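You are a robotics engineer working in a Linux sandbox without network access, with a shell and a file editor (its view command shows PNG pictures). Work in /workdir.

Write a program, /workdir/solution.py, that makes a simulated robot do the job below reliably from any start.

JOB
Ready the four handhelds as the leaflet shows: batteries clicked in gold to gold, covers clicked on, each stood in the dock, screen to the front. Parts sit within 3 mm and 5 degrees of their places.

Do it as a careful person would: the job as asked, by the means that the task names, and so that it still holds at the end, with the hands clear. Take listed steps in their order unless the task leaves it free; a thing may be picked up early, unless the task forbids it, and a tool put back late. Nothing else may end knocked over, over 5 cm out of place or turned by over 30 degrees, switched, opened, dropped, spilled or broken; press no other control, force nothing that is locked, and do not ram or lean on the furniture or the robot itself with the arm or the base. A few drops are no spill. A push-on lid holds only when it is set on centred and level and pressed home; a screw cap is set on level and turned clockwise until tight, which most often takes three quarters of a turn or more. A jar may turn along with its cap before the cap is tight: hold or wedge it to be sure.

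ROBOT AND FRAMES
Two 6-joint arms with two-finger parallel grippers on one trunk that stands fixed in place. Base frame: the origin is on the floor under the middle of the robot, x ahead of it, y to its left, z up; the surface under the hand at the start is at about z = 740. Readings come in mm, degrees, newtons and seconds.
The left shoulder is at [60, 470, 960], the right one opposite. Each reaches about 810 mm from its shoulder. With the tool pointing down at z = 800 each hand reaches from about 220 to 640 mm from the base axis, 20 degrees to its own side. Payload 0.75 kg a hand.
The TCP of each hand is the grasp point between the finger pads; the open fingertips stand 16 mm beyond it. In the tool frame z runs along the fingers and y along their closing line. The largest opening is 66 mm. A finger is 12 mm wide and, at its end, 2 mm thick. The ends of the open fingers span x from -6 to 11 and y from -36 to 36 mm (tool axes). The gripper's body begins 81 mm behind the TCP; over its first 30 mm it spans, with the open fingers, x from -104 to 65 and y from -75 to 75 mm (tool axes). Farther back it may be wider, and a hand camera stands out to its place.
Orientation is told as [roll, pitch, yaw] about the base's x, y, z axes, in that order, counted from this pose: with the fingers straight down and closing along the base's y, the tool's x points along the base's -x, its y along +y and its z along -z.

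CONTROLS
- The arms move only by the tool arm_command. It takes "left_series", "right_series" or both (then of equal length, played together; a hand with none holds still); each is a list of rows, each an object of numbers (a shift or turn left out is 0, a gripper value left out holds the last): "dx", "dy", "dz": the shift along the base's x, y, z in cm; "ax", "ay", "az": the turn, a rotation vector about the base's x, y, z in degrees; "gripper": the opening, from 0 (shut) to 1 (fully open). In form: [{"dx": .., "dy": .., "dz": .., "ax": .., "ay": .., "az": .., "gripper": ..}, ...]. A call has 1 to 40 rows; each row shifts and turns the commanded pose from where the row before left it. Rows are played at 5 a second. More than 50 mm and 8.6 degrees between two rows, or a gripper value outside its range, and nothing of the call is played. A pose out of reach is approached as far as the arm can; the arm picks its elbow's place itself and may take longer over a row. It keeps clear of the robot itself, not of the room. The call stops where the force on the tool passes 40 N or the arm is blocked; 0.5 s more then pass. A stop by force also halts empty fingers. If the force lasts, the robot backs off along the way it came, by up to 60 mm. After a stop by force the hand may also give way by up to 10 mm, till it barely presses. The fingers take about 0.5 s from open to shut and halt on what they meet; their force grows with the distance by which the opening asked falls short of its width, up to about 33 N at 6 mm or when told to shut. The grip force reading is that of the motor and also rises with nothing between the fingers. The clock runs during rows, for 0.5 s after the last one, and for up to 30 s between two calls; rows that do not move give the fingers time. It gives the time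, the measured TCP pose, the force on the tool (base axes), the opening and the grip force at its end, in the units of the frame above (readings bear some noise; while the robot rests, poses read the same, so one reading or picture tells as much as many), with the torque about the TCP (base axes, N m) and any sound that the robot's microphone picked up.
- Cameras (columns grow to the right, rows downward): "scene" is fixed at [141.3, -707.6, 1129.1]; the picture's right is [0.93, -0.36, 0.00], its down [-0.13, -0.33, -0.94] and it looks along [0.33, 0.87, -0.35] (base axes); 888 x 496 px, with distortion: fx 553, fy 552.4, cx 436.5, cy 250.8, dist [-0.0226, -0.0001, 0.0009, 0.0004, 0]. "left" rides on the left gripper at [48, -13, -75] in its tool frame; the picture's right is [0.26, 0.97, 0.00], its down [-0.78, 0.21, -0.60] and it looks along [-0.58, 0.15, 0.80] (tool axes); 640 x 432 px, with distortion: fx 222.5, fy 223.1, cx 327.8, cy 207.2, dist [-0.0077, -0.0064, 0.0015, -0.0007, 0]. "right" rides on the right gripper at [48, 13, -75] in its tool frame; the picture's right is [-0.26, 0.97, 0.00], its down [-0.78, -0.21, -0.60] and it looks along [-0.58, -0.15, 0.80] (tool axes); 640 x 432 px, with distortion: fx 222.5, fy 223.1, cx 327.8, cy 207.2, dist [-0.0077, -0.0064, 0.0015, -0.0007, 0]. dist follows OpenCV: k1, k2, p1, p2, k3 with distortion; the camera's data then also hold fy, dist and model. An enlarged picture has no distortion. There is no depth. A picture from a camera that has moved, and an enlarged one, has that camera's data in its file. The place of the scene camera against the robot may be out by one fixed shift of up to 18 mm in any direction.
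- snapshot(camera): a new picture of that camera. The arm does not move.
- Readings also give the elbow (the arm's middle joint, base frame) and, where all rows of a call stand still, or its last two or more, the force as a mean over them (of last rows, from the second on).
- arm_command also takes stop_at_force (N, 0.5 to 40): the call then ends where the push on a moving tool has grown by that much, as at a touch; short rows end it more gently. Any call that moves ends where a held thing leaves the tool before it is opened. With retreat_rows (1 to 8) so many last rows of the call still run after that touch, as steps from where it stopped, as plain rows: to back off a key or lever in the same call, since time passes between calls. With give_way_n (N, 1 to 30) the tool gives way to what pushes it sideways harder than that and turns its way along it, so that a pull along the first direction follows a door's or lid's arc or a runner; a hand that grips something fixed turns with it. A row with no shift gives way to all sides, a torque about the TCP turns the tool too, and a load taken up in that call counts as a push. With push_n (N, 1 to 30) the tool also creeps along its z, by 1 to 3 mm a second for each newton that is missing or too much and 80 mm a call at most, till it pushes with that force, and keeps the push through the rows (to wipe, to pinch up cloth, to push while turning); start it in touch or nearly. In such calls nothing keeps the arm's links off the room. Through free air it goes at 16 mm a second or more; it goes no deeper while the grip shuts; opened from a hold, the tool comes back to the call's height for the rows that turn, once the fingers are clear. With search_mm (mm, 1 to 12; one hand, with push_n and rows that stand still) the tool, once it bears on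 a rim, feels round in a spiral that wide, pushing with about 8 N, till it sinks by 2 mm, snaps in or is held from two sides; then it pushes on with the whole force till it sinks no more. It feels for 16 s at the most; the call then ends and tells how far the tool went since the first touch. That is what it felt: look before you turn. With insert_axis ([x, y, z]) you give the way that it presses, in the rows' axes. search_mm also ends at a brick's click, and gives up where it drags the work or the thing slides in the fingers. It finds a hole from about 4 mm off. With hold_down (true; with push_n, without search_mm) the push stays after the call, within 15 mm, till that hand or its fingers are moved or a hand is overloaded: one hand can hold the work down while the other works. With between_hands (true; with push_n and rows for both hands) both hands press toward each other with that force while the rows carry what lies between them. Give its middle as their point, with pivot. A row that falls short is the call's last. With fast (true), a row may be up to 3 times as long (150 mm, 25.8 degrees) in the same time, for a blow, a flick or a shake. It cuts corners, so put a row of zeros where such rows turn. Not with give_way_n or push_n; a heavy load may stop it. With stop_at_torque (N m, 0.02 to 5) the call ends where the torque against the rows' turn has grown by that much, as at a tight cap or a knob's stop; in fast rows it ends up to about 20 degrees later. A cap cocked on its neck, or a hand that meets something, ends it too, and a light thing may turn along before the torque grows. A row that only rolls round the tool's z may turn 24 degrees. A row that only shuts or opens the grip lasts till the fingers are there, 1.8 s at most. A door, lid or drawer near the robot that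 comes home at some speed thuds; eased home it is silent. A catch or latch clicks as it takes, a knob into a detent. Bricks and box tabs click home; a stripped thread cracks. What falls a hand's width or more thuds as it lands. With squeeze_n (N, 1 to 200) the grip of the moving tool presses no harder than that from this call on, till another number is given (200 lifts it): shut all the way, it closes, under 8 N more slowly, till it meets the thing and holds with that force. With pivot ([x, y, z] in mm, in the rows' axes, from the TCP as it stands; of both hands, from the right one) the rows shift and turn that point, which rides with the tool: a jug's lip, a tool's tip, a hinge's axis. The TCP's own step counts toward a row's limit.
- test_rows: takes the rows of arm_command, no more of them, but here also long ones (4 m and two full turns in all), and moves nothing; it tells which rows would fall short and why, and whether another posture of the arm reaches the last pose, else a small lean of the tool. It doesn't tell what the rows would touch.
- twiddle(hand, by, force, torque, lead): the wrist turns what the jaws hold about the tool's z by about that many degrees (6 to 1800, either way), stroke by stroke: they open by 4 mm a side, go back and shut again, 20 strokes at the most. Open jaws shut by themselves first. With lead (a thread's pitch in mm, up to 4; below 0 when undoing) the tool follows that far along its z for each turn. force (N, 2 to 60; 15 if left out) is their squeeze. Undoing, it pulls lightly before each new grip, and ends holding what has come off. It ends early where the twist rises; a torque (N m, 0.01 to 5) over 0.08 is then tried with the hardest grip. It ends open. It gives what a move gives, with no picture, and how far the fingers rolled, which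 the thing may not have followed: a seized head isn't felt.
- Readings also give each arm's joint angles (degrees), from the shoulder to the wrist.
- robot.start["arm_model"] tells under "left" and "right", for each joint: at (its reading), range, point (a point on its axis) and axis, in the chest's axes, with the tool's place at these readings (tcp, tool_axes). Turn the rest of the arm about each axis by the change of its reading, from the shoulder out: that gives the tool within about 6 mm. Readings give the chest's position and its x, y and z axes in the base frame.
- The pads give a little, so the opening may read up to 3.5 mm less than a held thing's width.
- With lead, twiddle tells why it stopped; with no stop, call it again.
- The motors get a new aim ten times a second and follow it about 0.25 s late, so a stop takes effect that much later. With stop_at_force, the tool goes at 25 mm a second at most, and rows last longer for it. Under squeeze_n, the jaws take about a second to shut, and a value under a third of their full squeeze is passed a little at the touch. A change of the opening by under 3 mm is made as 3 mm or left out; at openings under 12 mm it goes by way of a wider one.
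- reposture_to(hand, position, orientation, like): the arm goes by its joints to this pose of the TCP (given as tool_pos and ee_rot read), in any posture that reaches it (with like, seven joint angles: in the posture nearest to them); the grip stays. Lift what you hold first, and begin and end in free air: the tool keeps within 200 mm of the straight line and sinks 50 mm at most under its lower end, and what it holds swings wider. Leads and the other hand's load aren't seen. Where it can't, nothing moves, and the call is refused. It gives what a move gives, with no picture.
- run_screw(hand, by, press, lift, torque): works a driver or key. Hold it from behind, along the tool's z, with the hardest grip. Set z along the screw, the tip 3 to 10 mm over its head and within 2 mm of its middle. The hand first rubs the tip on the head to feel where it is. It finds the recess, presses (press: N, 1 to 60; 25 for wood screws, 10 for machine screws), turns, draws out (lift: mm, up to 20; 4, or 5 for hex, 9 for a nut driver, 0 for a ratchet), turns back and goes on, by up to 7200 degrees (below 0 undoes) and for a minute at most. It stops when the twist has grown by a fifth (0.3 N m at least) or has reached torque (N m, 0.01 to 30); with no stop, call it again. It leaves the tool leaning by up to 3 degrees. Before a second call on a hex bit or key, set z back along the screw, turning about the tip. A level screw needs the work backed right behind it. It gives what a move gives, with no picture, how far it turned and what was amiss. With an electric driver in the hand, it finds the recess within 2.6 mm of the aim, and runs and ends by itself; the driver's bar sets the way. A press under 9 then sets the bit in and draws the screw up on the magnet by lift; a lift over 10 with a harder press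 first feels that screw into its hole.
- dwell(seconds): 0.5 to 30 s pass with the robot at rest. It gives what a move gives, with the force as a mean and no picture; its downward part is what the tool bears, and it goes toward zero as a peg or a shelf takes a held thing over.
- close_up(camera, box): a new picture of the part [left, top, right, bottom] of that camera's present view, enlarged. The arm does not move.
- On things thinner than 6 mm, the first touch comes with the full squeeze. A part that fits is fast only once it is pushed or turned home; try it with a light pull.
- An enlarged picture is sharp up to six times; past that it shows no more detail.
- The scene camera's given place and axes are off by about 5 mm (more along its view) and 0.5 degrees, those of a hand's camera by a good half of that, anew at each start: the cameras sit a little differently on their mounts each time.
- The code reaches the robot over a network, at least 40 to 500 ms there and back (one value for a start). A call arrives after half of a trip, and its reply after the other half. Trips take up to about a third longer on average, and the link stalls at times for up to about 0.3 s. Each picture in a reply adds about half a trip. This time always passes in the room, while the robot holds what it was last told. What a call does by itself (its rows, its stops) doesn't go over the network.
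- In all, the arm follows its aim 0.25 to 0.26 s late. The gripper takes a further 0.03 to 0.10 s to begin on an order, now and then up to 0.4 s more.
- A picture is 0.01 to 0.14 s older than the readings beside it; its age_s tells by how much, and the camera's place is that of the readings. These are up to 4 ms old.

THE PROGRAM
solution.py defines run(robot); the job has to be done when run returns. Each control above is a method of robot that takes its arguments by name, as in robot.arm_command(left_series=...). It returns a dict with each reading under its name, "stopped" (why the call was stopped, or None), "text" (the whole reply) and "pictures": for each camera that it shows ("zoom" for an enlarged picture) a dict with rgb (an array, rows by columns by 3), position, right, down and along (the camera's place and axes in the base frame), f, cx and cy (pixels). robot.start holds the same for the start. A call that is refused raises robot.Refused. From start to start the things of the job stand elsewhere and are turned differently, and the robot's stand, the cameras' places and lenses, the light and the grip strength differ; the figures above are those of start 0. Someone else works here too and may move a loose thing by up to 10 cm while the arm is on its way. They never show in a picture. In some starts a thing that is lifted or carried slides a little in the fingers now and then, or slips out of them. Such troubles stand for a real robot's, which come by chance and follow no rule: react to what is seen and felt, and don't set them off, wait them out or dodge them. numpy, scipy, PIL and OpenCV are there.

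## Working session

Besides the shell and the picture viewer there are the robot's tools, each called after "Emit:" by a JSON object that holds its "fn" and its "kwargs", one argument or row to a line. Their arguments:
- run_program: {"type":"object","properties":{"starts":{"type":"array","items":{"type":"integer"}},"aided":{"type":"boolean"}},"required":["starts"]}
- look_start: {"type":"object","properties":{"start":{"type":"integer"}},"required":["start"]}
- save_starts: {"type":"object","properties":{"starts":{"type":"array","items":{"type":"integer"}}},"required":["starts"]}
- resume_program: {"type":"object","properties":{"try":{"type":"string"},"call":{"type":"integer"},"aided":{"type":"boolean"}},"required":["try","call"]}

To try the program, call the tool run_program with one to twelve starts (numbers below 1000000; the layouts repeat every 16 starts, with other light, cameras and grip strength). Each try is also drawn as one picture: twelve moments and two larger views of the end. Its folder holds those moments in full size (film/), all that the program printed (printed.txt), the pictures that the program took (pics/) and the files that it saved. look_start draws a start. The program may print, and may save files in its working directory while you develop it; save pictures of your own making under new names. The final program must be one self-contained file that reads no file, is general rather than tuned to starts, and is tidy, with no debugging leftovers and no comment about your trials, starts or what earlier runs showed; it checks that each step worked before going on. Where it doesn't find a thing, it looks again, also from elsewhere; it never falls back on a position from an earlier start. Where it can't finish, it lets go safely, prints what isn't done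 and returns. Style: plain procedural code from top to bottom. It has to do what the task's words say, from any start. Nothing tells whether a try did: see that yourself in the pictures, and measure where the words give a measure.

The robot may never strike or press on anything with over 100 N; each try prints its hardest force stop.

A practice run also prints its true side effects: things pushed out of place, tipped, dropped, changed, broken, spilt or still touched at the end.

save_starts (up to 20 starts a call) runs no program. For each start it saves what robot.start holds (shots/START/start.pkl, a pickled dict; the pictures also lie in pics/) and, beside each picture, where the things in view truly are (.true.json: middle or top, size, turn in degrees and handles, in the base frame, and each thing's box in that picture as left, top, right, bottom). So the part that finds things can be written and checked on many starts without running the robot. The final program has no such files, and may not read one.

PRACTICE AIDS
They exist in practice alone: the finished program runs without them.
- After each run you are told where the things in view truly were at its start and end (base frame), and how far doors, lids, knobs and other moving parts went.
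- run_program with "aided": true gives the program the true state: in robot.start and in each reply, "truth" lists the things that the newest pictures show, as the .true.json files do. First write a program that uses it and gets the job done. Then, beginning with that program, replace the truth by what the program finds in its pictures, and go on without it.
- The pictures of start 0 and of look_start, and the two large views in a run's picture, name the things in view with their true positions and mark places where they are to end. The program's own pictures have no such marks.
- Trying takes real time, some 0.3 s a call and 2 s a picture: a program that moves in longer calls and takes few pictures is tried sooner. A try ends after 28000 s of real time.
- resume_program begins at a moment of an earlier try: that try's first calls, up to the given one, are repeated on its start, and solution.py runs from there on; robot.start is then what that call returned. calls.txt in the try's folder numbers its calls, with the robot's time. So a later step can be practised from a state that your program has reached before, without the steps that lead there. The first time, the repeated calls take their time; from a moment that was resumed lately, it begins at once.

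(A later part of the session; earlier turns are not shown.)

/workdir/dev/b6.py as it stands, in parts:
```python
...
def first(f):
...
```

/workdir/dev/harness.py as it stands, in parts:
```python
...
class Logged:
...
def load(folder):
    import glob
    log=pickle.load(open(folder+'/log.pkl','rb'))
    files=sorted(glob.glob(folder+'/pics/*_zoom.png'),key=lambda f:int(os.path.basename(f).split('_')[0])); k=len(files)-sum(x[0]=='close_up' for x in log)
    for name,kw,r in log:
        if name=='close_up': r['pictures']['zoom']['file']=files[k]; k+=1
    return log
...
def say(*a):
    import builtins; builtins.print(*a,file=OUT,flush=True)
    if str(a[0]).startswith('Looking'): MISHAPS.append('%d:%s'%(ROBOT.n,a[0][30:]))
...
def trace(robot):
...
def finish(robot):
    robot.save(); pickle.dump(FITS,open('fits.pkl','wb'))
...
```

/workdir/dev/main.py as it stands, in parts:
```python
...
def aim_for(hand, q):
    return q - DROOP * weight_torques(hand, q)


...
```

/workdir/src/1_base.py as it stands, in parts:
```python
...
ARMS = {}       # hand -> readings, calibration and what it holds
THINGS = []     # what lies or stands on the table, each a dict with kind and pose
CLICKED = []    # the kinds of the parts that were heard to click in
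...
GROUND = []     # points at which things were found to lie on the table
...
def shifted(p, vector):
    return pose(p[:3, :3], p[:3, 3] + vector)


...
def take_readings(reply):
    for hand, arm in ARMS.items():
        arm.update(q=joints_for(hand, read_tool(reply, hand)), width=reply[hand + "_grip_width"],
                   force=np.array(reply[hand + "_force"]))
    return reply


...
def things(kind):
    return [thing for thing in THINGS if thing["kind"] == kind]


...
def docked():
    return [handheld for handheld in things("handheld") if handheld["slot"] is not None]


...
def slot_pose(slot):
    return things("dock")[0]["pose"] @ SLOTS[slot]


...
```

```bash
cd /workdir; cat src/5_plan.py
```

```text
# ---------------------------------------------------------------- planning grasps

HOVER = 45.0
TIP_DEPTH = {"battery": 1.5, "cover": -2.0, "handheld": -3.5}     # lowest fingertip, from the thing's middle


def opening_for(thing):
    return min(OPEN, SIZE[thing["kind"]][0] + 20)


def fingertips(lean, flip):
    """The tool with its fingertips on the origin, closing along x; a positive lean lifts the camera over them."""
    tool = frame(yaw=-90 if flip else 90) @ frame(pitch=lean) @ DOWN @ frame(-3, 0, -11)
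    return raised(tool, -apply(tool, finger_sections(0, 1)[0])[:, 2].min())


def grasp_on(kind, along, lean, flip):
    """The tool in the thing's frame, closing across its width."""
    return frame(0, along, TIP_DEPTH[kind]) @ fingertips(lean, flip)


def part_grasps(kind):
    """Grasps of a battery or cover, each with a cost for its lean and for being off the middle."""
    return [(grasp_on(kind, along, lean, flip), (lean / (13 if lean > 0 else 10)) ** 2 + abs(along) / 2)
            for along in (0, -12, 12) for lean in (0, -10, 10, -20, 20, -28, 30, -36) for flip in (False, True)]


# Grasps of a part that lies upside down, near the end at which the camera is.
TURNING = [(OVER @ end @ frame(0, 13, -2) @ fingertips(lean, True), (lean / 13) ** 2)
           for end in (frame(), HALF_TURN) for lean in (0, -10, 10, -20, 20, -28, 30)]


def strain(hand, tool, thing, *near, back=UP):
    """A cost for joints near their limits and for tight gaps, with the hand open around the thing or else shut."""
    room = min(spare(hand, tool), spare(hand, shifted(tool, back * HOVER)) + 3)
    if room < 6:
        return np.inf
    points = apply(tool, hand_points(opening_for(thing) if thing else 0))
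    fingers, body = points[:-len(BODY)], points[-len(BODY):]
    finger_gap, body_gap = clearance(fingers, obstacles(thing, *near)), clearance(body, obstacles(thing))
    if finger_gap < 2 or body_gap < 5:
        return np.inf
    return (max(0, 24 - room) ** 2 / 40 + max(0, 6 - finger_gap) + max(0, 20 - body_gap) / 3
            + max(0, 5 - clearance(body, leaflet_zone())) / 4)


def strains(thing, at, grasps, *near):
    """The strain of every grasp for either hand, with the thing at this pose."""
    return np.array([[strain(hand, at @ grasp, thing, *near) + cost / 2 for grasp, cost in grasps] for hand in SIDE])


def is_loaded(thing, unless=None):
    return any(other["on"] is thing and other is not unless for other in THINGS)


def misses(thing):
    return sum(distance(at, thing["pose"]) < 15 for at in MISSES)


def take_strains(thing, at, grasps):
    """The strains of picking the thing up. It is not taken if it lies on edge or under another, or was missed twice."""
    barred = abs(at[2, 0]) > 0.45 or is_loaded(thing) or misses(thing) > 1
    return strains(thing, at, grasps, thing["on"] if abs(at[2, 2]) > 0.98 else None) + (np.inf if barred else 0)


def cheapest(costs, grasps):
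    row, column = np.unravel_index(costs.argmin(), costs.shape)
    return costs[row, column], list(SIDE)[row], grasps[column][0]


def seats(kind):
    return [SEAT[kind], SEAT[kind] @ HALF_TURN] if kind == "cover" else [SEAT[kind]]


def rests(kind, handheld):
    """Where a part can lie crosswise on a handheld, to be taken up afresh."""
    top = [raised(SEAT[part], SIZE[part][2] / 2) for part in handheld["parts"]] or [frame(0, -48, 10)]
    return [raised(top[-1], SIZE[kind][2] / 2) @ frame(yaw=turn) for turn in (-90, 90)]


def needing(kind):
    """The handhelds that lie ready for a part of this kind."""
    before = PARTS[:PARTS.index(kind)]
    return [handheld for handheld in things("handheld") if handheld["parts"] == before and is_flat(handheld)]


def plan_part(kind):
    """The next move of a part, as hand, grasp, part, handheld and the place on it: its seat or a rest on the way."""
    grasps, parts, needy = part_grasps(kind), things(kind), needing(kind)
    if not parts or not needy:
        return None
    takes = [take_strains(part, part["pose"], grasps) for part in parts]
    resting = [part for part in parts if part["on"]]
    puts = [[(strains(parts[0], handheld["pose"] @ seat, grasps, handheld, *resting), handheld, seat)
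             for seat in seats(kind)] for handheld in needy]
    stops = [(strains(parts[0], handheld["pose"] @ rest, grasps, handheld), handheld, rest)
             for handheld in things("handheld") if is_flat(handheld) and not is_loaded(handheld)
             for rest in rests(kind, handheld)]
    moves = {}
    for (i, part), j in product(enumerate(parts), range(len(needy))):
        options = [(np.inf, None)]
        for put, handheld, seat in [] if is_loaded(needy[j], unless=part) else puts[j]:
            cost, hand, grasp = cheapest(takes[i] + put, grasps)
            options.append((cost, (hand, grasp, part, handheld, seat)))
            for stop, other, rest in stops:
                cost, hand, grasp = cheapest(takes[i] + stop, grasps)
                cost += (0.5 * (stop + put).min() + 6 + 6 * (kind not in other["parts"]) + 50 * (other is handheld)
                         + 200 * bool(part["on"]))
                options.append((cost, (hand, grasp, part, other, rest)))
        moves[i, j] = min(options, key=lambda option: option[0])
    count = min(len(parts), len(needy))
    pairs = min((list(zip(some, others)) for some in permutations(range(len(parts)), count)
                 for others in combinations(range(len(needy)), count)),
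                key=lambda pairs: sum(min(moves[pair][0], 1000) for pair in pairs))
    return best_of((moves[i, j][0] - 100 * bool(parts[i]["on"]), moves[i, j][1]) for i, j in pairs)


def room_around(thing, at):
    return gap_between(box_points(at, SIZE[thing["kind"]], 15), obstacles(thing))


def touches(thing):
    """Ways to set the shut fingertips on the face that is up, each with a cost."""
    at, size = thing["pose"], SIZE[thing["kind"]]
    top = np.abs(at[2, :3]).argmax()
    places = [(apply(at, size * np.insert(shares, top, np.sign(at[2, top]) / 2)), 14 * np.hypot(*shares))
              for shares in np.array([(0, 0), (0, 0.28), (0, -0.28), (0.25, 0), (-0.25, 0)])]
    return [(inv(at) @ frame(*place, yaw=turn) @ fingertips(lean, False), cost + (lean / 20) ** 2)
            for place, cost in places for turn in range(0, 360, 30) for lean in (0, -20, 20, 36)]


def drags(thing):
    """Ways to slide the thing with shut fingertips: the cost, where it ends, and how it is done.

    The way may be as tight as its start. A thing on edge is best drawn over so that its top face comes up.
    """
    at = thing["pose"]
    least = np.clip(room_around(thing, at), -4, 4) - 4
    for hand in SIDE:
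        cost, touch = min(((strain(hand, raised(at @ tool, 6), None) + cost, tool) for tool, cost in touches(thing)),
                          key=lambda option: option[0])
        for length, turn in product((50, 80, 120, 160), range(0, 360, 30)):
            way = (flat(thing, at) @ frame(yaw=turn))[:3, 0]
            end, toward_top = flat(thing, shifted(at, way * length)), way @ at[:3, 2]
            stages = [shifted(at, way * part) for part in range(20, length, 20)] + [end]
            room = min(room_around(thing, stage) for stage in stages)
            total = (cost + strain(hand, shifted(at @ touch, way * length), None, thing) + length / 20
                     + max(0, 12 - room) + 3 * toward_top - 10 * abs(toward_top))
            if np.isfinite(total) and inset(end) > 10 and room > least:
                yield total, end, (hand, thing, touch, way * length)


def best_of(options):
    cost, choice = min(options, key=lambda option: option[0], default=(np.inf, None))
    return choice if np.isfinite(cost) else None


def plan_drag(kind):
    """How a thing that cannot be taken, or lies on another, can be slid to where it can; or else as far as may be."""
    grasps = LIFTING if kind == "handheld" else part_grasps(kind) + TURNING
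    stuck = [thing for thing in things(kind)
             if thing["slot"] is None and (thing["on"] or np.isinf(take_strains(thing, thing["pose"], grasps).min()))]
    return best_of((cost + min(strains(thing, end, grasps).min(), 200 - distance(end, thing["pose"]) / 2), way)
                   for thing in stuck for cost, end, way in drags(thing))


def free_spots(thing, near):
    """Poses on the table that leave room around the thing, with its present face up; the nearest come first."""
    now = flat(thing, near)
    places = [frame(x, y, now[2, 3]) for x in range(270, 671, 25) for y in range(-650, 651, 25)]
    places = [place for place in places if inset(place) > SIZE[thing["kind"]][1] / 3] + [pose(np.eye(3), now[:3, 3])]
    for place, turn in sorted(product(places, range(-180, 180, 30)),
                              key=lambda spot: distance(spot[0], now) + abs(spot[1]) / 2):
        at = place @ frame(yaw=turn) @ pose(now[:3, :3], [0, 0, 0])
        if room_around(thing, at) > 22:
            yield at


def handheld_grasps(alongs, leans, flips, skews):
    """Grasps of a handheld from its back and from its screen, each with a cost."""
    return [(face @ frame(z=-abs(skew) / 4, pitch=skew) @ grasp_on("handheld", along, lean, flip),
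             (lean / 14) ** 2 + abs(along - alongs[0]) / 5)
            for face, along, lean, flip, skew in product((frame(), OVER), alongs, leans, flips, skews)]


def face_of(grasp):
    """1 for a grasp from the back, -1 for one from the screen."""
    return -np.sign(grasp[2, 2])


def is_skew(grasp):
    """A skew grasp takes two opposite edges. It reaches a far slot, but holds the handheld only while upright."""
    return abs(grasp[2, 1]) > 0.1


LIFTING = handheld_grasps((0, -15), (0, -12, 12, -24, 24, 34), (False, True), (0,))
DOCKING = handheld_grasps((48,), (0, -10, -20, -30), (True,), (0, 13, -13))     # near the upper end, camera above it
NOT_SKEW = np.array([np.inf if is_skew(grasp) else 0 for grasp, _ in DOCKING])
INSERTION = 62.0

# Where the left hand may give a thing to the right one: x, y, z, turn, tilt and roll.
MEETINGS = list(product((330, 390, 440), (0, -50, 50), (915, 960), (0, -15, 15), (0, 15, 30), (0, -45, 45)))
SKEW_MEETINGS = list(product((330, 290), (0, 50, 100), (960, 1000), (-55, -70), (15, 0), (0,)))


def slot_strains(handheld, slot):
    """The strain of every docking grasp for either hand, with the handheld in the slot."""
    at = slot_pose(slot)
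    return np.array([[strain(hand, at @ grasp, handheld, back=at[:3, 1] * INSERTION / HOVER) + cost / 2
                      if spare(hand, at @ grasp @ frame(z=-HOVER)) > 3 else np.inf
                      for grasp, cost in DOCKING] for hand in SIDE])


def stays_upright(hand, grasp, start, end):
    way = np.linspace(solve(hand, start @ grasp), solve(hand, end @ grasp), 6)
    return all((tool_at(hand, q) @ inv(grasp))[2, 1] > np.cos(36 * DEG) for q in way)


def plan_meeting(giver, given, taken, thing, slot=None):
    """Where a thing can pass from one grasp to another, upright between the hands, maybe on its way to a slot."""
    s, taker, options = SIDE[giver], OTHER[giver], []
    for x, y, z, turn, tilt, roll in SKEW_MEETINGS if is_skew(taken) else MEETINGS:
        at = frame(x, s * y, z, yaw=s * turn) @ frame(roll=90 + s * tilt) @ frame(pitch=180 * (s * face_of(given) > 0))
        at = at @ frame(yaw=roll + 180 * (taken[1, 0] < 0))
        tools = [(hand, at @ grasp @ frame(z=-gap))
                 for hand, grasp in ((giver, given), (taker, taken)) for gap in (0, 70)]
        room = min(spare(hand, tool) for hand, tool in tools)
        detour = z - 915 + abs(roll) + abs(y) / 2 + abs(turn) + 2 * max(0, 70 - inset(at))
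        options.append((max(0, 26 - room) + detour / 25, room, at, tools))
    for _, room, at, tools in sorted(options, key=lambda option: option[0]):
        if (room > 10 and all(clearance(apply(tool, hand_points(OPEN)), obstacles(thing)) > 22 for _, tool in tools)
                and (not is_skew(taken) or stays_upright(taker, taken, at, raised(slot_pose(slot), INSERTION)))):
            return at
    return None


def plan_turn(kind):
    """How a part that lies upside down can pass to the other hand: hand, grasp, the other hand's grasp and part."""
    options = [(cost, hand, grasp, part) for part in things(kind)
               for hand, costs in zip(SIDE, take_strains(part, part["pose"], TURNING))
               for cost, (grasp, _) in zip(costs, TURNING) if np.isfinite(cost)]
    for _, hand, grasp, part in sorted(options, key=lambda option: option[0]):
        taken = frame(yaw=180 * (grasp[1, 0] < 0)) @ frame(0, -11, -2) @ fingertips(-10, True)
        if plan_meeting(hand, grasp, taken, part) is not None:
            return hand, grasp, taken, part
    return None


def plan_handheld_turn(kind):
    """How a handheld that needs a part, but lies with its screen up, can pass to the other hand."""
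    lifts = [(*cheapest(take_strains(handheld, handheld["pose"], LIFTING), LIFTING), handheld)
             for handheld in needing(kind) if handheld["pose"][2, 2] < 0]
    return best_of((cost, (hand, grasp, DOCKING[0][0], handheld)) for cost, hand, grasp, handheld in lifts)


def ways_to_dock(handheld, at, puts):
    """From this pose to each slot: the cost, the hand and grasp that pick up and, if another, the grasp that docks."""
    direct, lifts, ways = take_strains(handheld, at, DOCKING), take_strains(handheld, at, LIFTING), []
    underside = np.array([0 if face_of(grasp) * at[2, 2] < 0 else np.inf for grasp, _ in DOCKING])
    for slot, put in puts.items():
        ways.append((*cheapest(direct + put + NOT_SKEW, DOCKING), None, handheld, slot))
        for hand, lift, take in zip(SIDE, lifts, put[::-1] + underside):
            cost = lift.min() + take.min() + 5
            move = hand, LIFTING[lift.argmin()][0], DOCKING[take.argmin()][0], handheld, slot
            if np.isfinite(cost) and not (is_skew(move[2]) and plan_meeting(*move) is None):
                ways.append((cost, *move))
    return ways


def plan_for_slots(slots):
    """The best move toward one of these slots: straight there, or to a spot in the middle if that is hard."""
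    choices = [(handheld, {slot: costs[i] for slot, costs in slots.items()}) for i, handheld in enumerate(undocked())]
    ways = [way for handheld, puts in choices for way in ways_to_dock(handheld, handheld["pose"], puts)]
    if min(way[0] for way in ways) > 30:
        middle = min((frame(x) for x in range(330, 500, 20)), key=lambda at: max(0, 70 - inset(at)))[:3, 3]
        for handheld, puts in choices:
            lifts = take_strains(handheld, handheld["pose"], LIFTING)
            for spot in islice(free_spots(handheld, pose(handheld["pose"][:3, :3], middle)), 0, 600, 7):
                cost, hand, grasp = cheapest(lifts + strains(handheld, spot, LIFTING), LIFTING)
                if cost < 30:
                    cost += min(way[0] for way in ways_to_dock(handheld, spot, puts)) + 15
                    ways.append((cost, hand, grasp, None, handheld, spot))
    return best_of((way[0], way[1:]) for way in ways)


def plan_handheld():
    """The next move of a handheld: hand, grasp, the other hand's grasp, handheld, and a slot or a spot on the way.

    Far slots, which only a skew grasp reaches, come first, while there are still handhelds to choose from.
    """
    if not undocked() or not things("dock"):
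        return None
    taken = [handheld["slot"] for handheld in docked()]
    slots = {slot: np.array([slot_strains(handheld, slot) for handheld in undocked()])
             for slot in range(len(SLOTS)) if slot not in taken}
    far = {slot: costs for slot, costs in slots.items() if np.isinf(costs + NOT_SKEW).all()}
    return far and plan_for_slots(far) or plan_for_slots({slot: costs + NOT_SKEW for slot, costs in slots.items()})
```

```bash
cd /workdir; cat > solution.py <<'E'
import sys; sys.path.insert(0,'/workdir/dev')
from harness import *
import harness as H
def run(robot):
    robot=Logged(robot,753); trace(robot)
    A,T,G=pickle.load(open('/workdir/runs/068_start731207/first.pkl','rb')); M.ARMS.update(A); M.THINGS[:]=T; M.GROUND[:]=G
    M.CLICKED[:]=M.PARTS*4
    hs=sorted(M.things('handheld'),key=lambda h:-h['pose'][1,3]); M.THINGS[:]=M.things('dock')+hs[:3]
    for h in hs: h['parts']=list(M.PARTS)
    hs[2].update(slot=0,pose=M.shifted(M.slot_pose(0)@M.LEAN,[-4,0,0]))
    M.take_readings(robot.start)
    for hand,arm in M.ARMS.items(): arm['aim']=M.aim_for(hand,arm['q']); arm['adrift']=True
    M.start_arms=lambda s:None
    try: M.run(robot); print('docked',len(M.docked()),'calls',robot.n,'mishaps',H.MISHAPS)
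    except Exception: say(traceback.format_exc()); print('failed',robot.n)
    finally: finish(robot)
E
cd dev; (OMP_NUM_THREADS=1 OPENBLAS_NUM_THREADS=1 nice python3 b1.py 048_start304 048_start305 048_start306 048_start307 048_start312 048_start314 048_start316 048_start317 051_start340 051_start341 051_start342 051_start343 052_start336 052_start344 052_start345 052_start347 052_start349 052_start350 052_start351 053_start352 053_start354 053_start360 053_start362 053_start364 053_start365 053_start368 053_start380 062_start409 064_start419 064_start425 041_start195 041_start203 > bn.txt 2>&1 &)
```

```text
(no output)
```

Emit:
{"fn": "resume_program", "kwargs": {
  "try": "068_start731207",
  "call": 753
}}

```text
start 731207: the program ran to its end; ended at 1405 s after 319 calls; force stops 0; side effects: none; picture: runs/070_start731207/film.png
truly, at the start (base frame, mm): charging dock middle [536.0, 6.0, 771.0], turned -103.0 degrees; handheld middle [299.0, 143.0, 750.0], turned -85.0 degrees; handheld middle [325.0, 11.0, 750.0], turned -95.0 degrees; handheld middle [317.0, -70.0, 750.0], turned -90.0 degrees; handheld middle [328.0, -156.0, 750.0], turned -96.0 degrees; battery middle [526.0, 388.0, 747.0], turned -149.0 degrees; battery cover middle [300.0, -296.0, 746.0], turned -99.0 degrees; battery middle [299.0, 361.0, 747.0], turned 27.0 degrees; battery cover middle [316.0, -422.0, 746.0], turned -63.0 degrees; battery middle [438.0, 264.0, 747.0], turned 129.0 degrees; battery cover middle [560.0, -255.0, 746.0], turned -96.0 degrees; battery middle [322.0, 213.0, 747.0], turned 83.0 degrees; battery cover middle [555.0, -391.0, 746.0], turned -91.0 degrees
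truly, at the end (base frame, mm): charging dock middle [536.0, 6.0, 771.0], turned -103.0 degrees; handheld middle [521.0, -127.0, 838.0], turned 77.0 degrees; handheld middle [541.0, -40.0, 838.0], turned 77.0 degrees; handheld middle [560.0, 45.0, 838.0], turned 77.0 degrees; handheld middle [580.0, 131.0, 838.0], turned 77.0 degrees; battery cover middle [597.0, 127.0, 840.0], turned -103.0 degrees; battery middle [593.0, 128.0, 841.0], turned 77.0 degrees; battery cover middle [538.0, -131.0, 840.0], turned -103.0 degrees; battery middle [553.0, -43.0, 841.0], turned 77.0 degrees; battery middle [573.0, 42.0, 841.0], turned 77.0 degrees; battery cover middle [577.0, 41.0, 840.0], turned -103.0 degrees
docked 4 calls 1072 mishaps []
```

```bash
cd /workdir; cp dev/main.py solution.py; grep -v '^  approach\|^  press' runs/070_start731207/trace.txt | cut -c1-190 | head -70; cat dev/bn.txt
```

```text
withdraw @753 t=968
survey @753 t=968
  stands False [ -50.9 -156.1 -243.3] [105.7 -16.9 175.3]
  stands False [  37.1 -156.1 -243.3] [105.7 -16.9 175.3]
  stands False [ 125.1 -156.1 -243.3] [105.7 -16.9 175.3]
  stands False [ 213.1 -156.1 -243.3] [105.7 -16.9 175.3]
  stands False [-180.9 -143.6 -197. ] [105.1  -5.  178.6]
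  stands False [ -92.9 -143.6 -197. ] [105.1  -5.  178.6]
  stands False [  -4.9 -143.6 -197. ] [105.1  -5.  178.6]
  stands False [  83.1 -143.6 -197. ] [105.1  -5.  178.6]
  stands False [ -99.4 -103.8  -96.8] [ 25.4  73.3 -63.6]
  stands False [ -11.4 -103.8  -96.8] [ 25.4  73.3 -63.6]
  stands False [  76.6 -103.8  -96.8] [ 25.4  73.3 -63.6]
  stands False [ 164.6 -103.8  -96.8] [ 25.4  73.3 -63.6]
found in 16s []
    dock [] None False [542.    3.5 749. ] [   0.    0. -103.] 
    handheld ['battery', 'cover'] None False [306.5 141.3 750. ] [  0.    0.  -85.5] 
    handheld ['battery', 'cover'] None False [323.9   3.9 750. ] [  0.    0.  -97.8] 
    handheld ['battery', 'cover'] 0 True [581.9 130.  837.8] [105.   0.  77.] 
    handheld ['battery', 'cover'] None False [446.7  59.1 762.5] [180.    0.  159.6] 
move_handheld @800 t=1033 left [  0.  45. -11.] [-0.  0. 90.]  handheld[446.7  59.1 762.5] 
pick @800 t=1033 left handheld[446.7  59.1 762.5] [  0.  45. -11.] [-0.  0. 90.]
  see #805 handheld ['battery', 'cover'] 253/0.74 moved [ 0.5 -1.5 -3.5] [ 3.3  0.8 -0.5] at [445.6  57.9 766.1] [-176.7   -0.8  160.1] 
  see #814 handheld ['battery', 'cover'] 245/0.72 moved [0.2 0.1 0.1] [ 0.5 -0.1  0.1] at [445.5  58.1 766. ] [-176.2   -0.7  160. ] 
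  see #823 handheld ['battery', 'cover'] 239/0.75 moved [-0.7 -0.6  0.3] [-0.  -0.8 -0.3] at [440.9  61.7 787.9] [-176.7   -1.3  160.1] 
dock @823 t=1077 left 
  see #826 handheld ['battery', 'cover'] 264/0.83 moved [-0.1 -1.3  1.2] [ 1.1 -0.2 -0.1] at [577.9  39.6 912.8] [100.6   0.8  76.7] 
  see #826 dock [] 92/0.78 moved [-1.9 -1.4 -1.2] [ 0.7 -0.1 -0.1] at [541.1   5.7 747.8] [   0.7   -0.1 -103.1] 
  see #834 handheld ['battery', 'cover'] 256/0.81 moved [-0.   0.1  0. ] [-0.1 -0.1 -0. ] at [570.7  45.  882.5] [98.6  0.1 76.8] 
  see #834 dock [] 119/0.85 moved [ 0.2 -0.6  0.6] [ 0.   0.  -0.1] at [540.5   5.7 748.4] [   0.7   -0.1 -103.2] 
  see #848 handheld ['battery', 'cover'] 216/0.86 moved [ 0.  -0.1 -0.6] [0.8 0.  0.1] at [560.3  46.2 840.5] [99.  -0.2 76.6] 
  see #848 dock [] 116/0.85 moved [ 0.2 -0.4 -0.4] [-0.   0.   0.1] at [540.    5.6 748. ] [   0.7   -0.1 -103.2] 
  stands True [-0.1  2.9  0.2] [ 0.2 -0.2  0.3]
  see #853 dock [] 145/0.82 moved [ 0.   0.2 -0.1] [ 0.3  0.  -0.1] at [540.2   5.5 747.9] [   1.    -0.1 -103.3] 
  see #853 handheld ['battery', 'cover'] 240/0.88 moved [-0.7  0.   2.3] [0.2 0.2 0.2] at [565.6  44.3 836.2] [104.5  -0.1  77. ] 
  stands True [-0.6  0.   2.5] [0.5 0.3 0.1]
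move_handheld @853 t=1110 left [ 0.  3. 11.] [-180.    0.  -90.] [  0.  45. -11.] [-0.  0. 90.] handheld[306.5 141.3 750. ] 
pick @853 t=1110 left handheld[306.5 141.3 750. ] [ 0.  3. 11.] [-180.    0.  -90.]
  see #857 handheld ['battery', 'cover'] 279/0.96 moved [-0.5 -1.1  0.6] [-0.3  0.1 -0. ] at [305.4 141.7 750.6] [ -0.3   0.1 -85.6] 
  see #866 handheld ['battery', 'cover'] 243/0.95 moved [ 0.1 -0.1  0.1] [-0.1 -0.1 -0. ] at [305.3 141.6 750.7] [ -0.4   0.  -85.6] 
  see #876 handheld ['battery', 'cover'] 227/0.95 moved [-0.4 -0.  -0. ] [ 0.2 -0.  -0. ] at [302.7 146.9 779. ] [ -0.7   1.1 -85.7] 
hand_over @876 t=1138 left [  0.  45. -11.] [-0.  0. 90.] 
  see #881 handheld ['battery', 'cover'] 297/0.87 moved [ 2.3 -0.  -4.6] [-0.8  0.5  0.1] at [325.8  -3.7 914.8] [  73.7    0.5 -179.6] 
  see #891 handheld ['battery', 'cover'] 282/0.82 moved [-0.7  0.2  0. ] [-0.  0.  0.] at [326.3  -3.4 913.6] [  73.6    0.4 -179.6] 
  see #906 handheld ['battery', 'cover'] 264/0.83 moved [-0.  -0.1 -0.2] [-0.2 -0.2  0. ] at [326.5  -2.5 910.1] [  73.9    0.1 -179.8] 
dock @906 t=1180 right 
  see #910 handheld ['battery', 'cover'] 259/0.82 moved [ 0.1 -0.3  4.3] [-4.2  0.3  0. ] at [ 534.  -133.3  907.5] [95.5 -0.7 76.4] 
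  see #910 dock [] 141/0.83 moved [ 1.7 -0.2  1.8] [-0.3  0.4  0.3] at [539.6   4.  749.7] [   0.6    0.3 -103. ] 
  see #919 handheld ['battery', 'cover'] 245/0.78 moved [-0.   0.1  0. ] [-0.2 -0.1 -0. ] at [ 528.5 -129.6  883.1] [98.8 -0.4 76.9] 
  see #919 dock [] 158/0.84 moved [ 0.1  0.2 -0.4] [-0. -0. -0.] at [539.8   3.9 749.3] [   0.6    0.3 -103. ] 
  see #933 handheld ['battery', 'cover'] 209/0.85 moved [-0.1 -0.5 -0.8] [ 1.6  0.3 -0.1] at [ 519.7 -127.4  837.5] [99.3 -0.2 77.5] 
  see #933 dock [] 135/0.91 moved [ 0.  -0.6 -0.7] [ 0.1 -0.1  0.1] at [539.3   4.  748.6] [   0.7    0.1 -102.9] 
  stands True [-0.2 -0.4  0.6] [ 0.5  0.4 -0. ]
  see #938 dock [] 153/0.91 moved [-0.   0.2  0.3] [ 0.2  0.  -0.1] at [539.5   3.9 748.9] [   0.9    0.2 -103. ] 
  see #938 handheld ['battery', 'cover'] 234/0.85 moved [-0.3  0.3  2.2] [-0.5  0.2 -0.1] at [ 525.2 -128.8  836.9] [103.8  -0.1  77.2] 
  stands True [-0.3 -0.   2.5] [-0.3  0.2 -0.1]
move_handheld @938 t=1219 left [ 0.   0.6 12.6] [-180.   12.  -90.] [  0.   48.9 -13.2] [ -0. -20.  90.] handheld[323.9   3.9 750. ] 
pick @938 t=1219 left handheld[323.9   3.9 750. ] [ 0.   0.6 12.6] [-180.   12.  -90.]
  see #943 handheld ['battery', 'cover'] 278/0.97 moved [0.  0.2 1.4] [-0.1  0.1 -0.3] at [324.1   3.8 751.4] [ -0.1   0.1 -98.1] 
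  see #953 handheld ['battery', 'cover'] 251/1.00 moved [ 0.  -0.4 -0.4] [-0.1 -0.2 -0.1] at [323.7   3.9 751. ] [ -0.2  -0.1 -98.2] 
  see #963 handheld ['battery', 'cover'] 219/0.94 moved [-0.   0.1  0.2] [ 0.4 -0.   0. ] at [321.9   9.  775.4] [ -0.5   1.  -97.9] 
hand_over @963 t=1251 left [  0.   48.9 -13.2] [ -0. -20.  90.] 
  see #968 handheld ['battery', 'cover'] 293/0.86 moved [ 2.2  1.8 -4.2] [-1.   0.2  0.3] at [323.8  -3.  905.2] [  57.9   -0.6 -180. ] 
  see #978 handheld ['battery', 'cover'] 267/0.78 moved [-0.6  0.1 -0.2] [-0.   0.1 -0. ] at [324.3  -2.4 905.9] [  57.9   -0.6 -179.9] 
  see #993 handheld ['battery', 'cover'] 227/0.71 moved [-0.1 -0.6  0.1] [ 0.1  0.1 -0.2] at [324.5  -1.  904. ] [  58.5   -0.5 -179.8] 
dock @993 t=1292 right 
  see #997 handheld ['battery', 'cover'] 269/0.85 moved [-0.2 -0.3  0.1] [ 0.1 -0.3 -0.1] at [551.2 -47.2 914.2] [99.5 -0.9 76.6] 
  see #997 dock [] 213/0.76 moved [ 0.1  1.1 -0.3] [-0.5 -0.2  0. ] at [540.5   3.6 748.6] [   0.4   -0.1 -103. ] 
  see #1005 handheld ['battery', 'cover'] 268/0.84 moved [0.  0.2 0.1] [-0.2 -0.  -0.1] at [549.6 -43.6 884.2] [98.9  0.2 76.8] 
  see #1005 dock [] 197/0.79 moved [-0.4 -0.3 -0.1] [-0.1  0.2  0. ] at [540.4   4.1 748.5] [   0.4    0.1 -102.9] 
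Traceback (most recent call last):
  File "/workdir/dev/b1.py", line 37, in <module>
    V,truth=views_and_truth(folder,n); E=expected()
            ~~~~~~~~~~~~~~~^^^^^^^^^^
  File "/workdir/dev/b1.py", line 7, in views_and_truth
    if folder not in LOGS: LOGS.clear(); LOGS[folder]=load(folder)
                                                      ~~~~^^^^^^^^
  File "/workdir/dev/harness.py", line 27, in load
    if name=='close_up': r['pictures']['zoom']['file']=files[k]; k+=1
                                                       ~~~~~^^^
IndexError: list index out of range
```

```bash
cd /workdir; df -h . | tail -1; for f in runs/0[4-6]*/trace.txt; do d=$(dirname $f); n=$(grep -c '^survey' $f); if [ $n -gt 1 ]; then echo -n "$(basename $d):$n:$(ls $d/pics 2>/dev/null | grep -c zoom.png)/$(grep -c close_up $d/calls.txt) "; fi; done
```

```text
/dev/vda        252G  5.2G   76G   7% /
041_start193:40:0/1171 041_start195:9:0/254 041_start198:14:0/321 041_start200:15:0/338 041_start203:12:0/296 041_start208:40:0/678 042_start208:7:0/231 043_start198:7:0/288 044_start200:6:0/281 045_start193:4:0/302 046_start200:7:0/419 047_start203:14:0/466 048_start304:4:0/159 048_start305:3:0/145 048_start306:3:0/163 048_start307:2:0/137 048_start312:3:0/150 048_start314:2:0/136 048_start316:7:0/212 048_start317:3:0/166 049_start316:2:0/161 051_start340:2:0/134 051_start341:4:0/170 051_start342:3:0/143 051_start343:3:0/152 052_start336:3:0/144 052_start344:4:0/166 052_start345:2:0/128 052_start347:2:0/131 052_start348:16:0/333 052_start349:2:0/131 052_start350:2:0/126 052_start351:3:0/141 053_start352:3:0/150 053_start354:3:0/152 053_start360:4:0/167 053_start362:2:0/156 053_start364:3:0/163 053_start365:2:0/131 053_start368:2:0/154 053_start380:3:0/152 057_start409:16:298/298 062_start409:3:68/201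 063_start419:4:198/198 063_start425:16:576/576 064_start419:3:156/156 064_start425:4:183/183 
```

```bash
cd /workdir/dev; mkdir -p old; cp main_065.py old/main.py; sed "s#sys.path.insert(0,'/workdir/dev')#sys.path.insert(0,'/workdir/dev/old')#" harness.py > old/harness.py; cp b1.py old/
sel(){ echo -n "$1:"; grep '^survey' ../runs/$1/trace.txt | sed -n "2,$2p" | sed 's/.*@\([0-9]*\).*/\1/' | paste -sd,; }
L="$(sel 057_start409 4) 063_start419 $(sel 063_start425 5) 064_start419 064_start425"
export OMP_NUM_THREADS=1 OPENBLAS_NUM_THREADS=1
(python3 b1.py $L > bn.txt 2>&1 &) ; (cd old; timeout 560 python3 b1.py $L > ../bo.txt 2>&1); sleep 15; echo NEW; cut -c1-200 bn.txt; echo OLD; cut -c1-200 bo.txt
```

```text
NEW
057_start409 175 14 6s []
    ok battery0 on=handheld [342.8  47.  766.6] [ -0.6   0.5 -46.3] d[-2.2 -2.  -0.4] tilt 1/0 true [345.0, 49.0, 767.0] yaw -46/-46.0
057_start409 347 14 8s []
057_start409 922 28 9s []
    ok handheld2 on=handheld [ 255.7 -108.8  764.4] [  8.5   8.3 135.9] d[-4.3 -2.8  1.4] tilt 12/10 true [260.0, -106.0, 763.0] yaw 135/136.0
063_start419 788 28 16s [('cover', [])]
   second [('cover', [])]
    ok handheld1 on=None [294.1 151.8 759. ] [180.    0.   -1.6] d[ 2.1 -0.2 -4. ] tilt 180/180 true [292.0, 152.0, 763.0] yaw 178/-2.0
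063_start419 945 14 11s []
    ok cover0 on=handheld [ 295.  -204.4  767.5] [ -0.7   1.2 178.4] d[ 2.  -0.4  1.5] tilt 1/0 true [293.0, -204.0, 766.0] yaw 178/-1.0
063_start419 1318 14 2s []
063_start425 763 28 7s [('cover', [])]
   second []
    ok handheld1 on=None [295.9 125.3 759. ] [180.    0.   78.4] d[-2.1 -0.7 -4. ] tilt 180/180 true [298.0, 126.0, 763.0] yaw -102/79.0
    WRONG cover0 on=handheld [249.8 133.2 746.7] [-13.9 -22.8  78.3] d[-54.2   8.2   0.7] tilt 26/180 true [304.0, 125.0, 746.0] yaw 73/-101.0
063_start425 895 28 9s [('cover', [])]
   second [('cover', [])]
    ok handheld1 on=None [289.9 125.9 759. ] [-180.     0.    78.2] d[-3.1 -0.1 -4. ] tilt 180/180 true [293.0, 126.0, 763.0] yaw -102/79.0
063_start425 1029 28 11s [('cover', [])]
   second [('cover', [])]
    ok handheld1 on=None [289.9 123.4 759. ] [180.    0.   77.6] d[-3.1 -1.6 -4. ] tilt 180/180 true [293.0, 125.0, 763.0] yaw -102/79.0
063_start425 1163 28 9s [('cover', [])]
   second [('cover', [])]
    ok handheld1 on=None [289.7 123.6 759. ] [180.    0.   77.2] d[-3.3 -1.4 -4. ] tilt 180/180 true [293.0, 125.0, 763.0] yaw -103/78.0
064_start419 663 14 11s []
    ok cover0 on=handheld [ 351.3 -158.5  767. ] [ -0.1   1.9 -92.7] d[ 2.3 -0.5  1. ] tilt 2/0 true [349.0, -158.0, 766.0] yaw -93/-93.0
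064_start419 1076 14 2s []
064_start425 175 14 6s []
064_start425 808 14 11s []
    ok cover0 on=handheld [321.5 114.1 766.2] [-1.1  1.7 78.8] d[-2.5 -1.9  0.2] tilt 2/0 true [324.0, 116.0, 766.0] yaw 79/80.0
064_start425 1223 14 2s []
OLD
057_start409 175 14 7s []
    ok battery0 on=handheld [342.8  47.  766.6] [ -0.6   0.5 -46.3] d[-2.2 -2.  -0.4] tilt 1/0 true [345.0, 49.0, 767.0] yaw -46/-46.0
057_start409 347 14 8s []
057_start409 922 28 8s []
    ok handheld2 on=handheld [ 255.7 -108.8  764.4] [  8.5   8.4 135.9] d[-4.3 -2.8  1.4] tilt 12/10 true [260.0, -106.0, 763.0] yaw 135/136.0
063_start419 788 28 32s [('handheld', ['battery']), ('cover', [])]
   second [('cover', [])]
    ok handheld1 on=None [294.1 151.8 759. ] [180.    0.   -1.6] d[ 2.1 -0.2 -4. ] tilt 180/180 true [292.0, 152.0, 763.0] yaw 178/-2.0
063_start419 945 14 11s []
    ok cover0 on=handheld [ 295.  -204.4  767.5] [ -0.7   1.2 178.4] d[ 2.  -0.4  1.5] tilt 1/0 true [293.0, -204.0, 766.0] yaw 178/-1.0
063_start419 1318 14 2s []
063_start425 763 28 7s [('cover', [])]
   second [('cover', [])]
    ok handheld1 on=None [295.9 125.3 759. ] [180.    0.   78.4] d[-2.1 -0.7 -4. ] tilt 180/180 true [298.0, 126.0, 763.0] yaw -102/79.0
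063_start425 895 28 9s [('cover', [])]
   second [('cover', [])]
    ok handheld1 on=None [289.9 125.9 759. ] [-180.     0.    78.2] d[-3.1 -0.1 -4. ] tilt 180/180 true [293.0, 126.0, 763.0] yaw -102/79.0
063_start425 1029 28 11s [('cover', [])]
   second [('cover', [])]
    ok handheld1 on=None [289.9 123.4 759. ] [180.    0.   77.6] d[-3.1 -1.6 -4. ] tilt 180/180 true [293.0, 125.0, 763.0] yaw -102/79.0
063_start425 1163 28 9s [('cover', [])]
   second [('cover', [])]
    ok handheld1 on=None [289.7 123.6 759. ] [180.    0.   77.2] d[-3.3 -1.4 -4. ] tilt 180/180 true [293.0, 125.0, 763.0] yaw -103/78.0
064_start419 663 14 10s []
    ok cover0 on=handheld [ 351.3 -158.5  767. ] [ -0.1   1.9 -92.7] d[ 2.3 -0.5  1. ] tilt 2/0 true [349.0, -158.0, 766.0] yaw -93/-93.0
064_start419 1076 14 2s []
064_start425 175 14 6s []
064_start425 808 14 11s []
    ok cover0 on=handheld [321.5 114.1 766.2] [-1.1  1.7 78.8] d[-2.5 -1.9  0.2] tilt 2/0 true [324.0, 116.0, 766.0] yaw 79/80.0
064_start425 1223 14 2s []
```

```bash
cd /workdir; cmp dev/main.py solution.py && cp dev/main.py dev/main_071.py && cp -r src dev/src_071; awk 'length>120' solution.py; diff dev/main_065.py solution.py
```

```text
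218c218
< YELLOW, BLUE, LIGHT, DARK = range(4)                                 # the first three are also picture channels
---
> YELLOW, BLUE, LIGHT, DARK, GLOSSY = range(5)                         # the first three are also picture channels
223c223
<                         ((0, 0, -10), (47, 137, 0.4), DARK)],
---
>                         ((0, 0, -10), (47, 137, 0.4), GLOSSY)],
607a608,612
> def looks(colour, shown):
>     """How a surface should look where the view shows these colours: a glossy one is dark, unless it mirrors a light."""
>     return np.where(colour != GLOSSY, colour, np.where(shown == YELLOW, DARK, shown))
> 
> 
615c620,621
<         view["sketch"][area][depth < view["depth"][area]] = colour
---
>         nearer = depth < view["depth"][area]
>         view["sketch"][area][nearer] = looks(colour, view["colours"][area][nearer])
637,638c643,645
<         area = np.maximum(facing, 0) / depth ** 3 * (depth < lookup(view["depth"], pixels)) * (known != colours)
<         result += [(area * (shown == colours) - area * (shown == known)).sum(1), area.sum(1)]
---
>         own = looks(colours, shown)
>         area = np.maximum(facing, 0) / depth ** 3 * (depth < lookup(view["depth"], pixels)) * (known != own)
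>         result += [(area * (shown == own) - area * (shown == known)).sum(1), area.sum(1)]
1094c1101
<         return thing, [locate([view], thing, thing["pose"], AS_LEFT) for view in views]
---
>         return dict(thing), [locate([view], thing, thing["pose"], AS_LEFT) for view in views]
1183c1190,1191
<     guesses += [base["pose"] @ slot @ LEAN for base in things("dock") for slot in SLOTS if parts == PARTS]
---
>     in_cups = [base["pose"] @ slot @ LEAN for base in things("dock") for slot in SLOTS if parts == PARTS]
>     guesses += [guess for guess in in_cups if has_room(dict(thing, pose=guess))]
```

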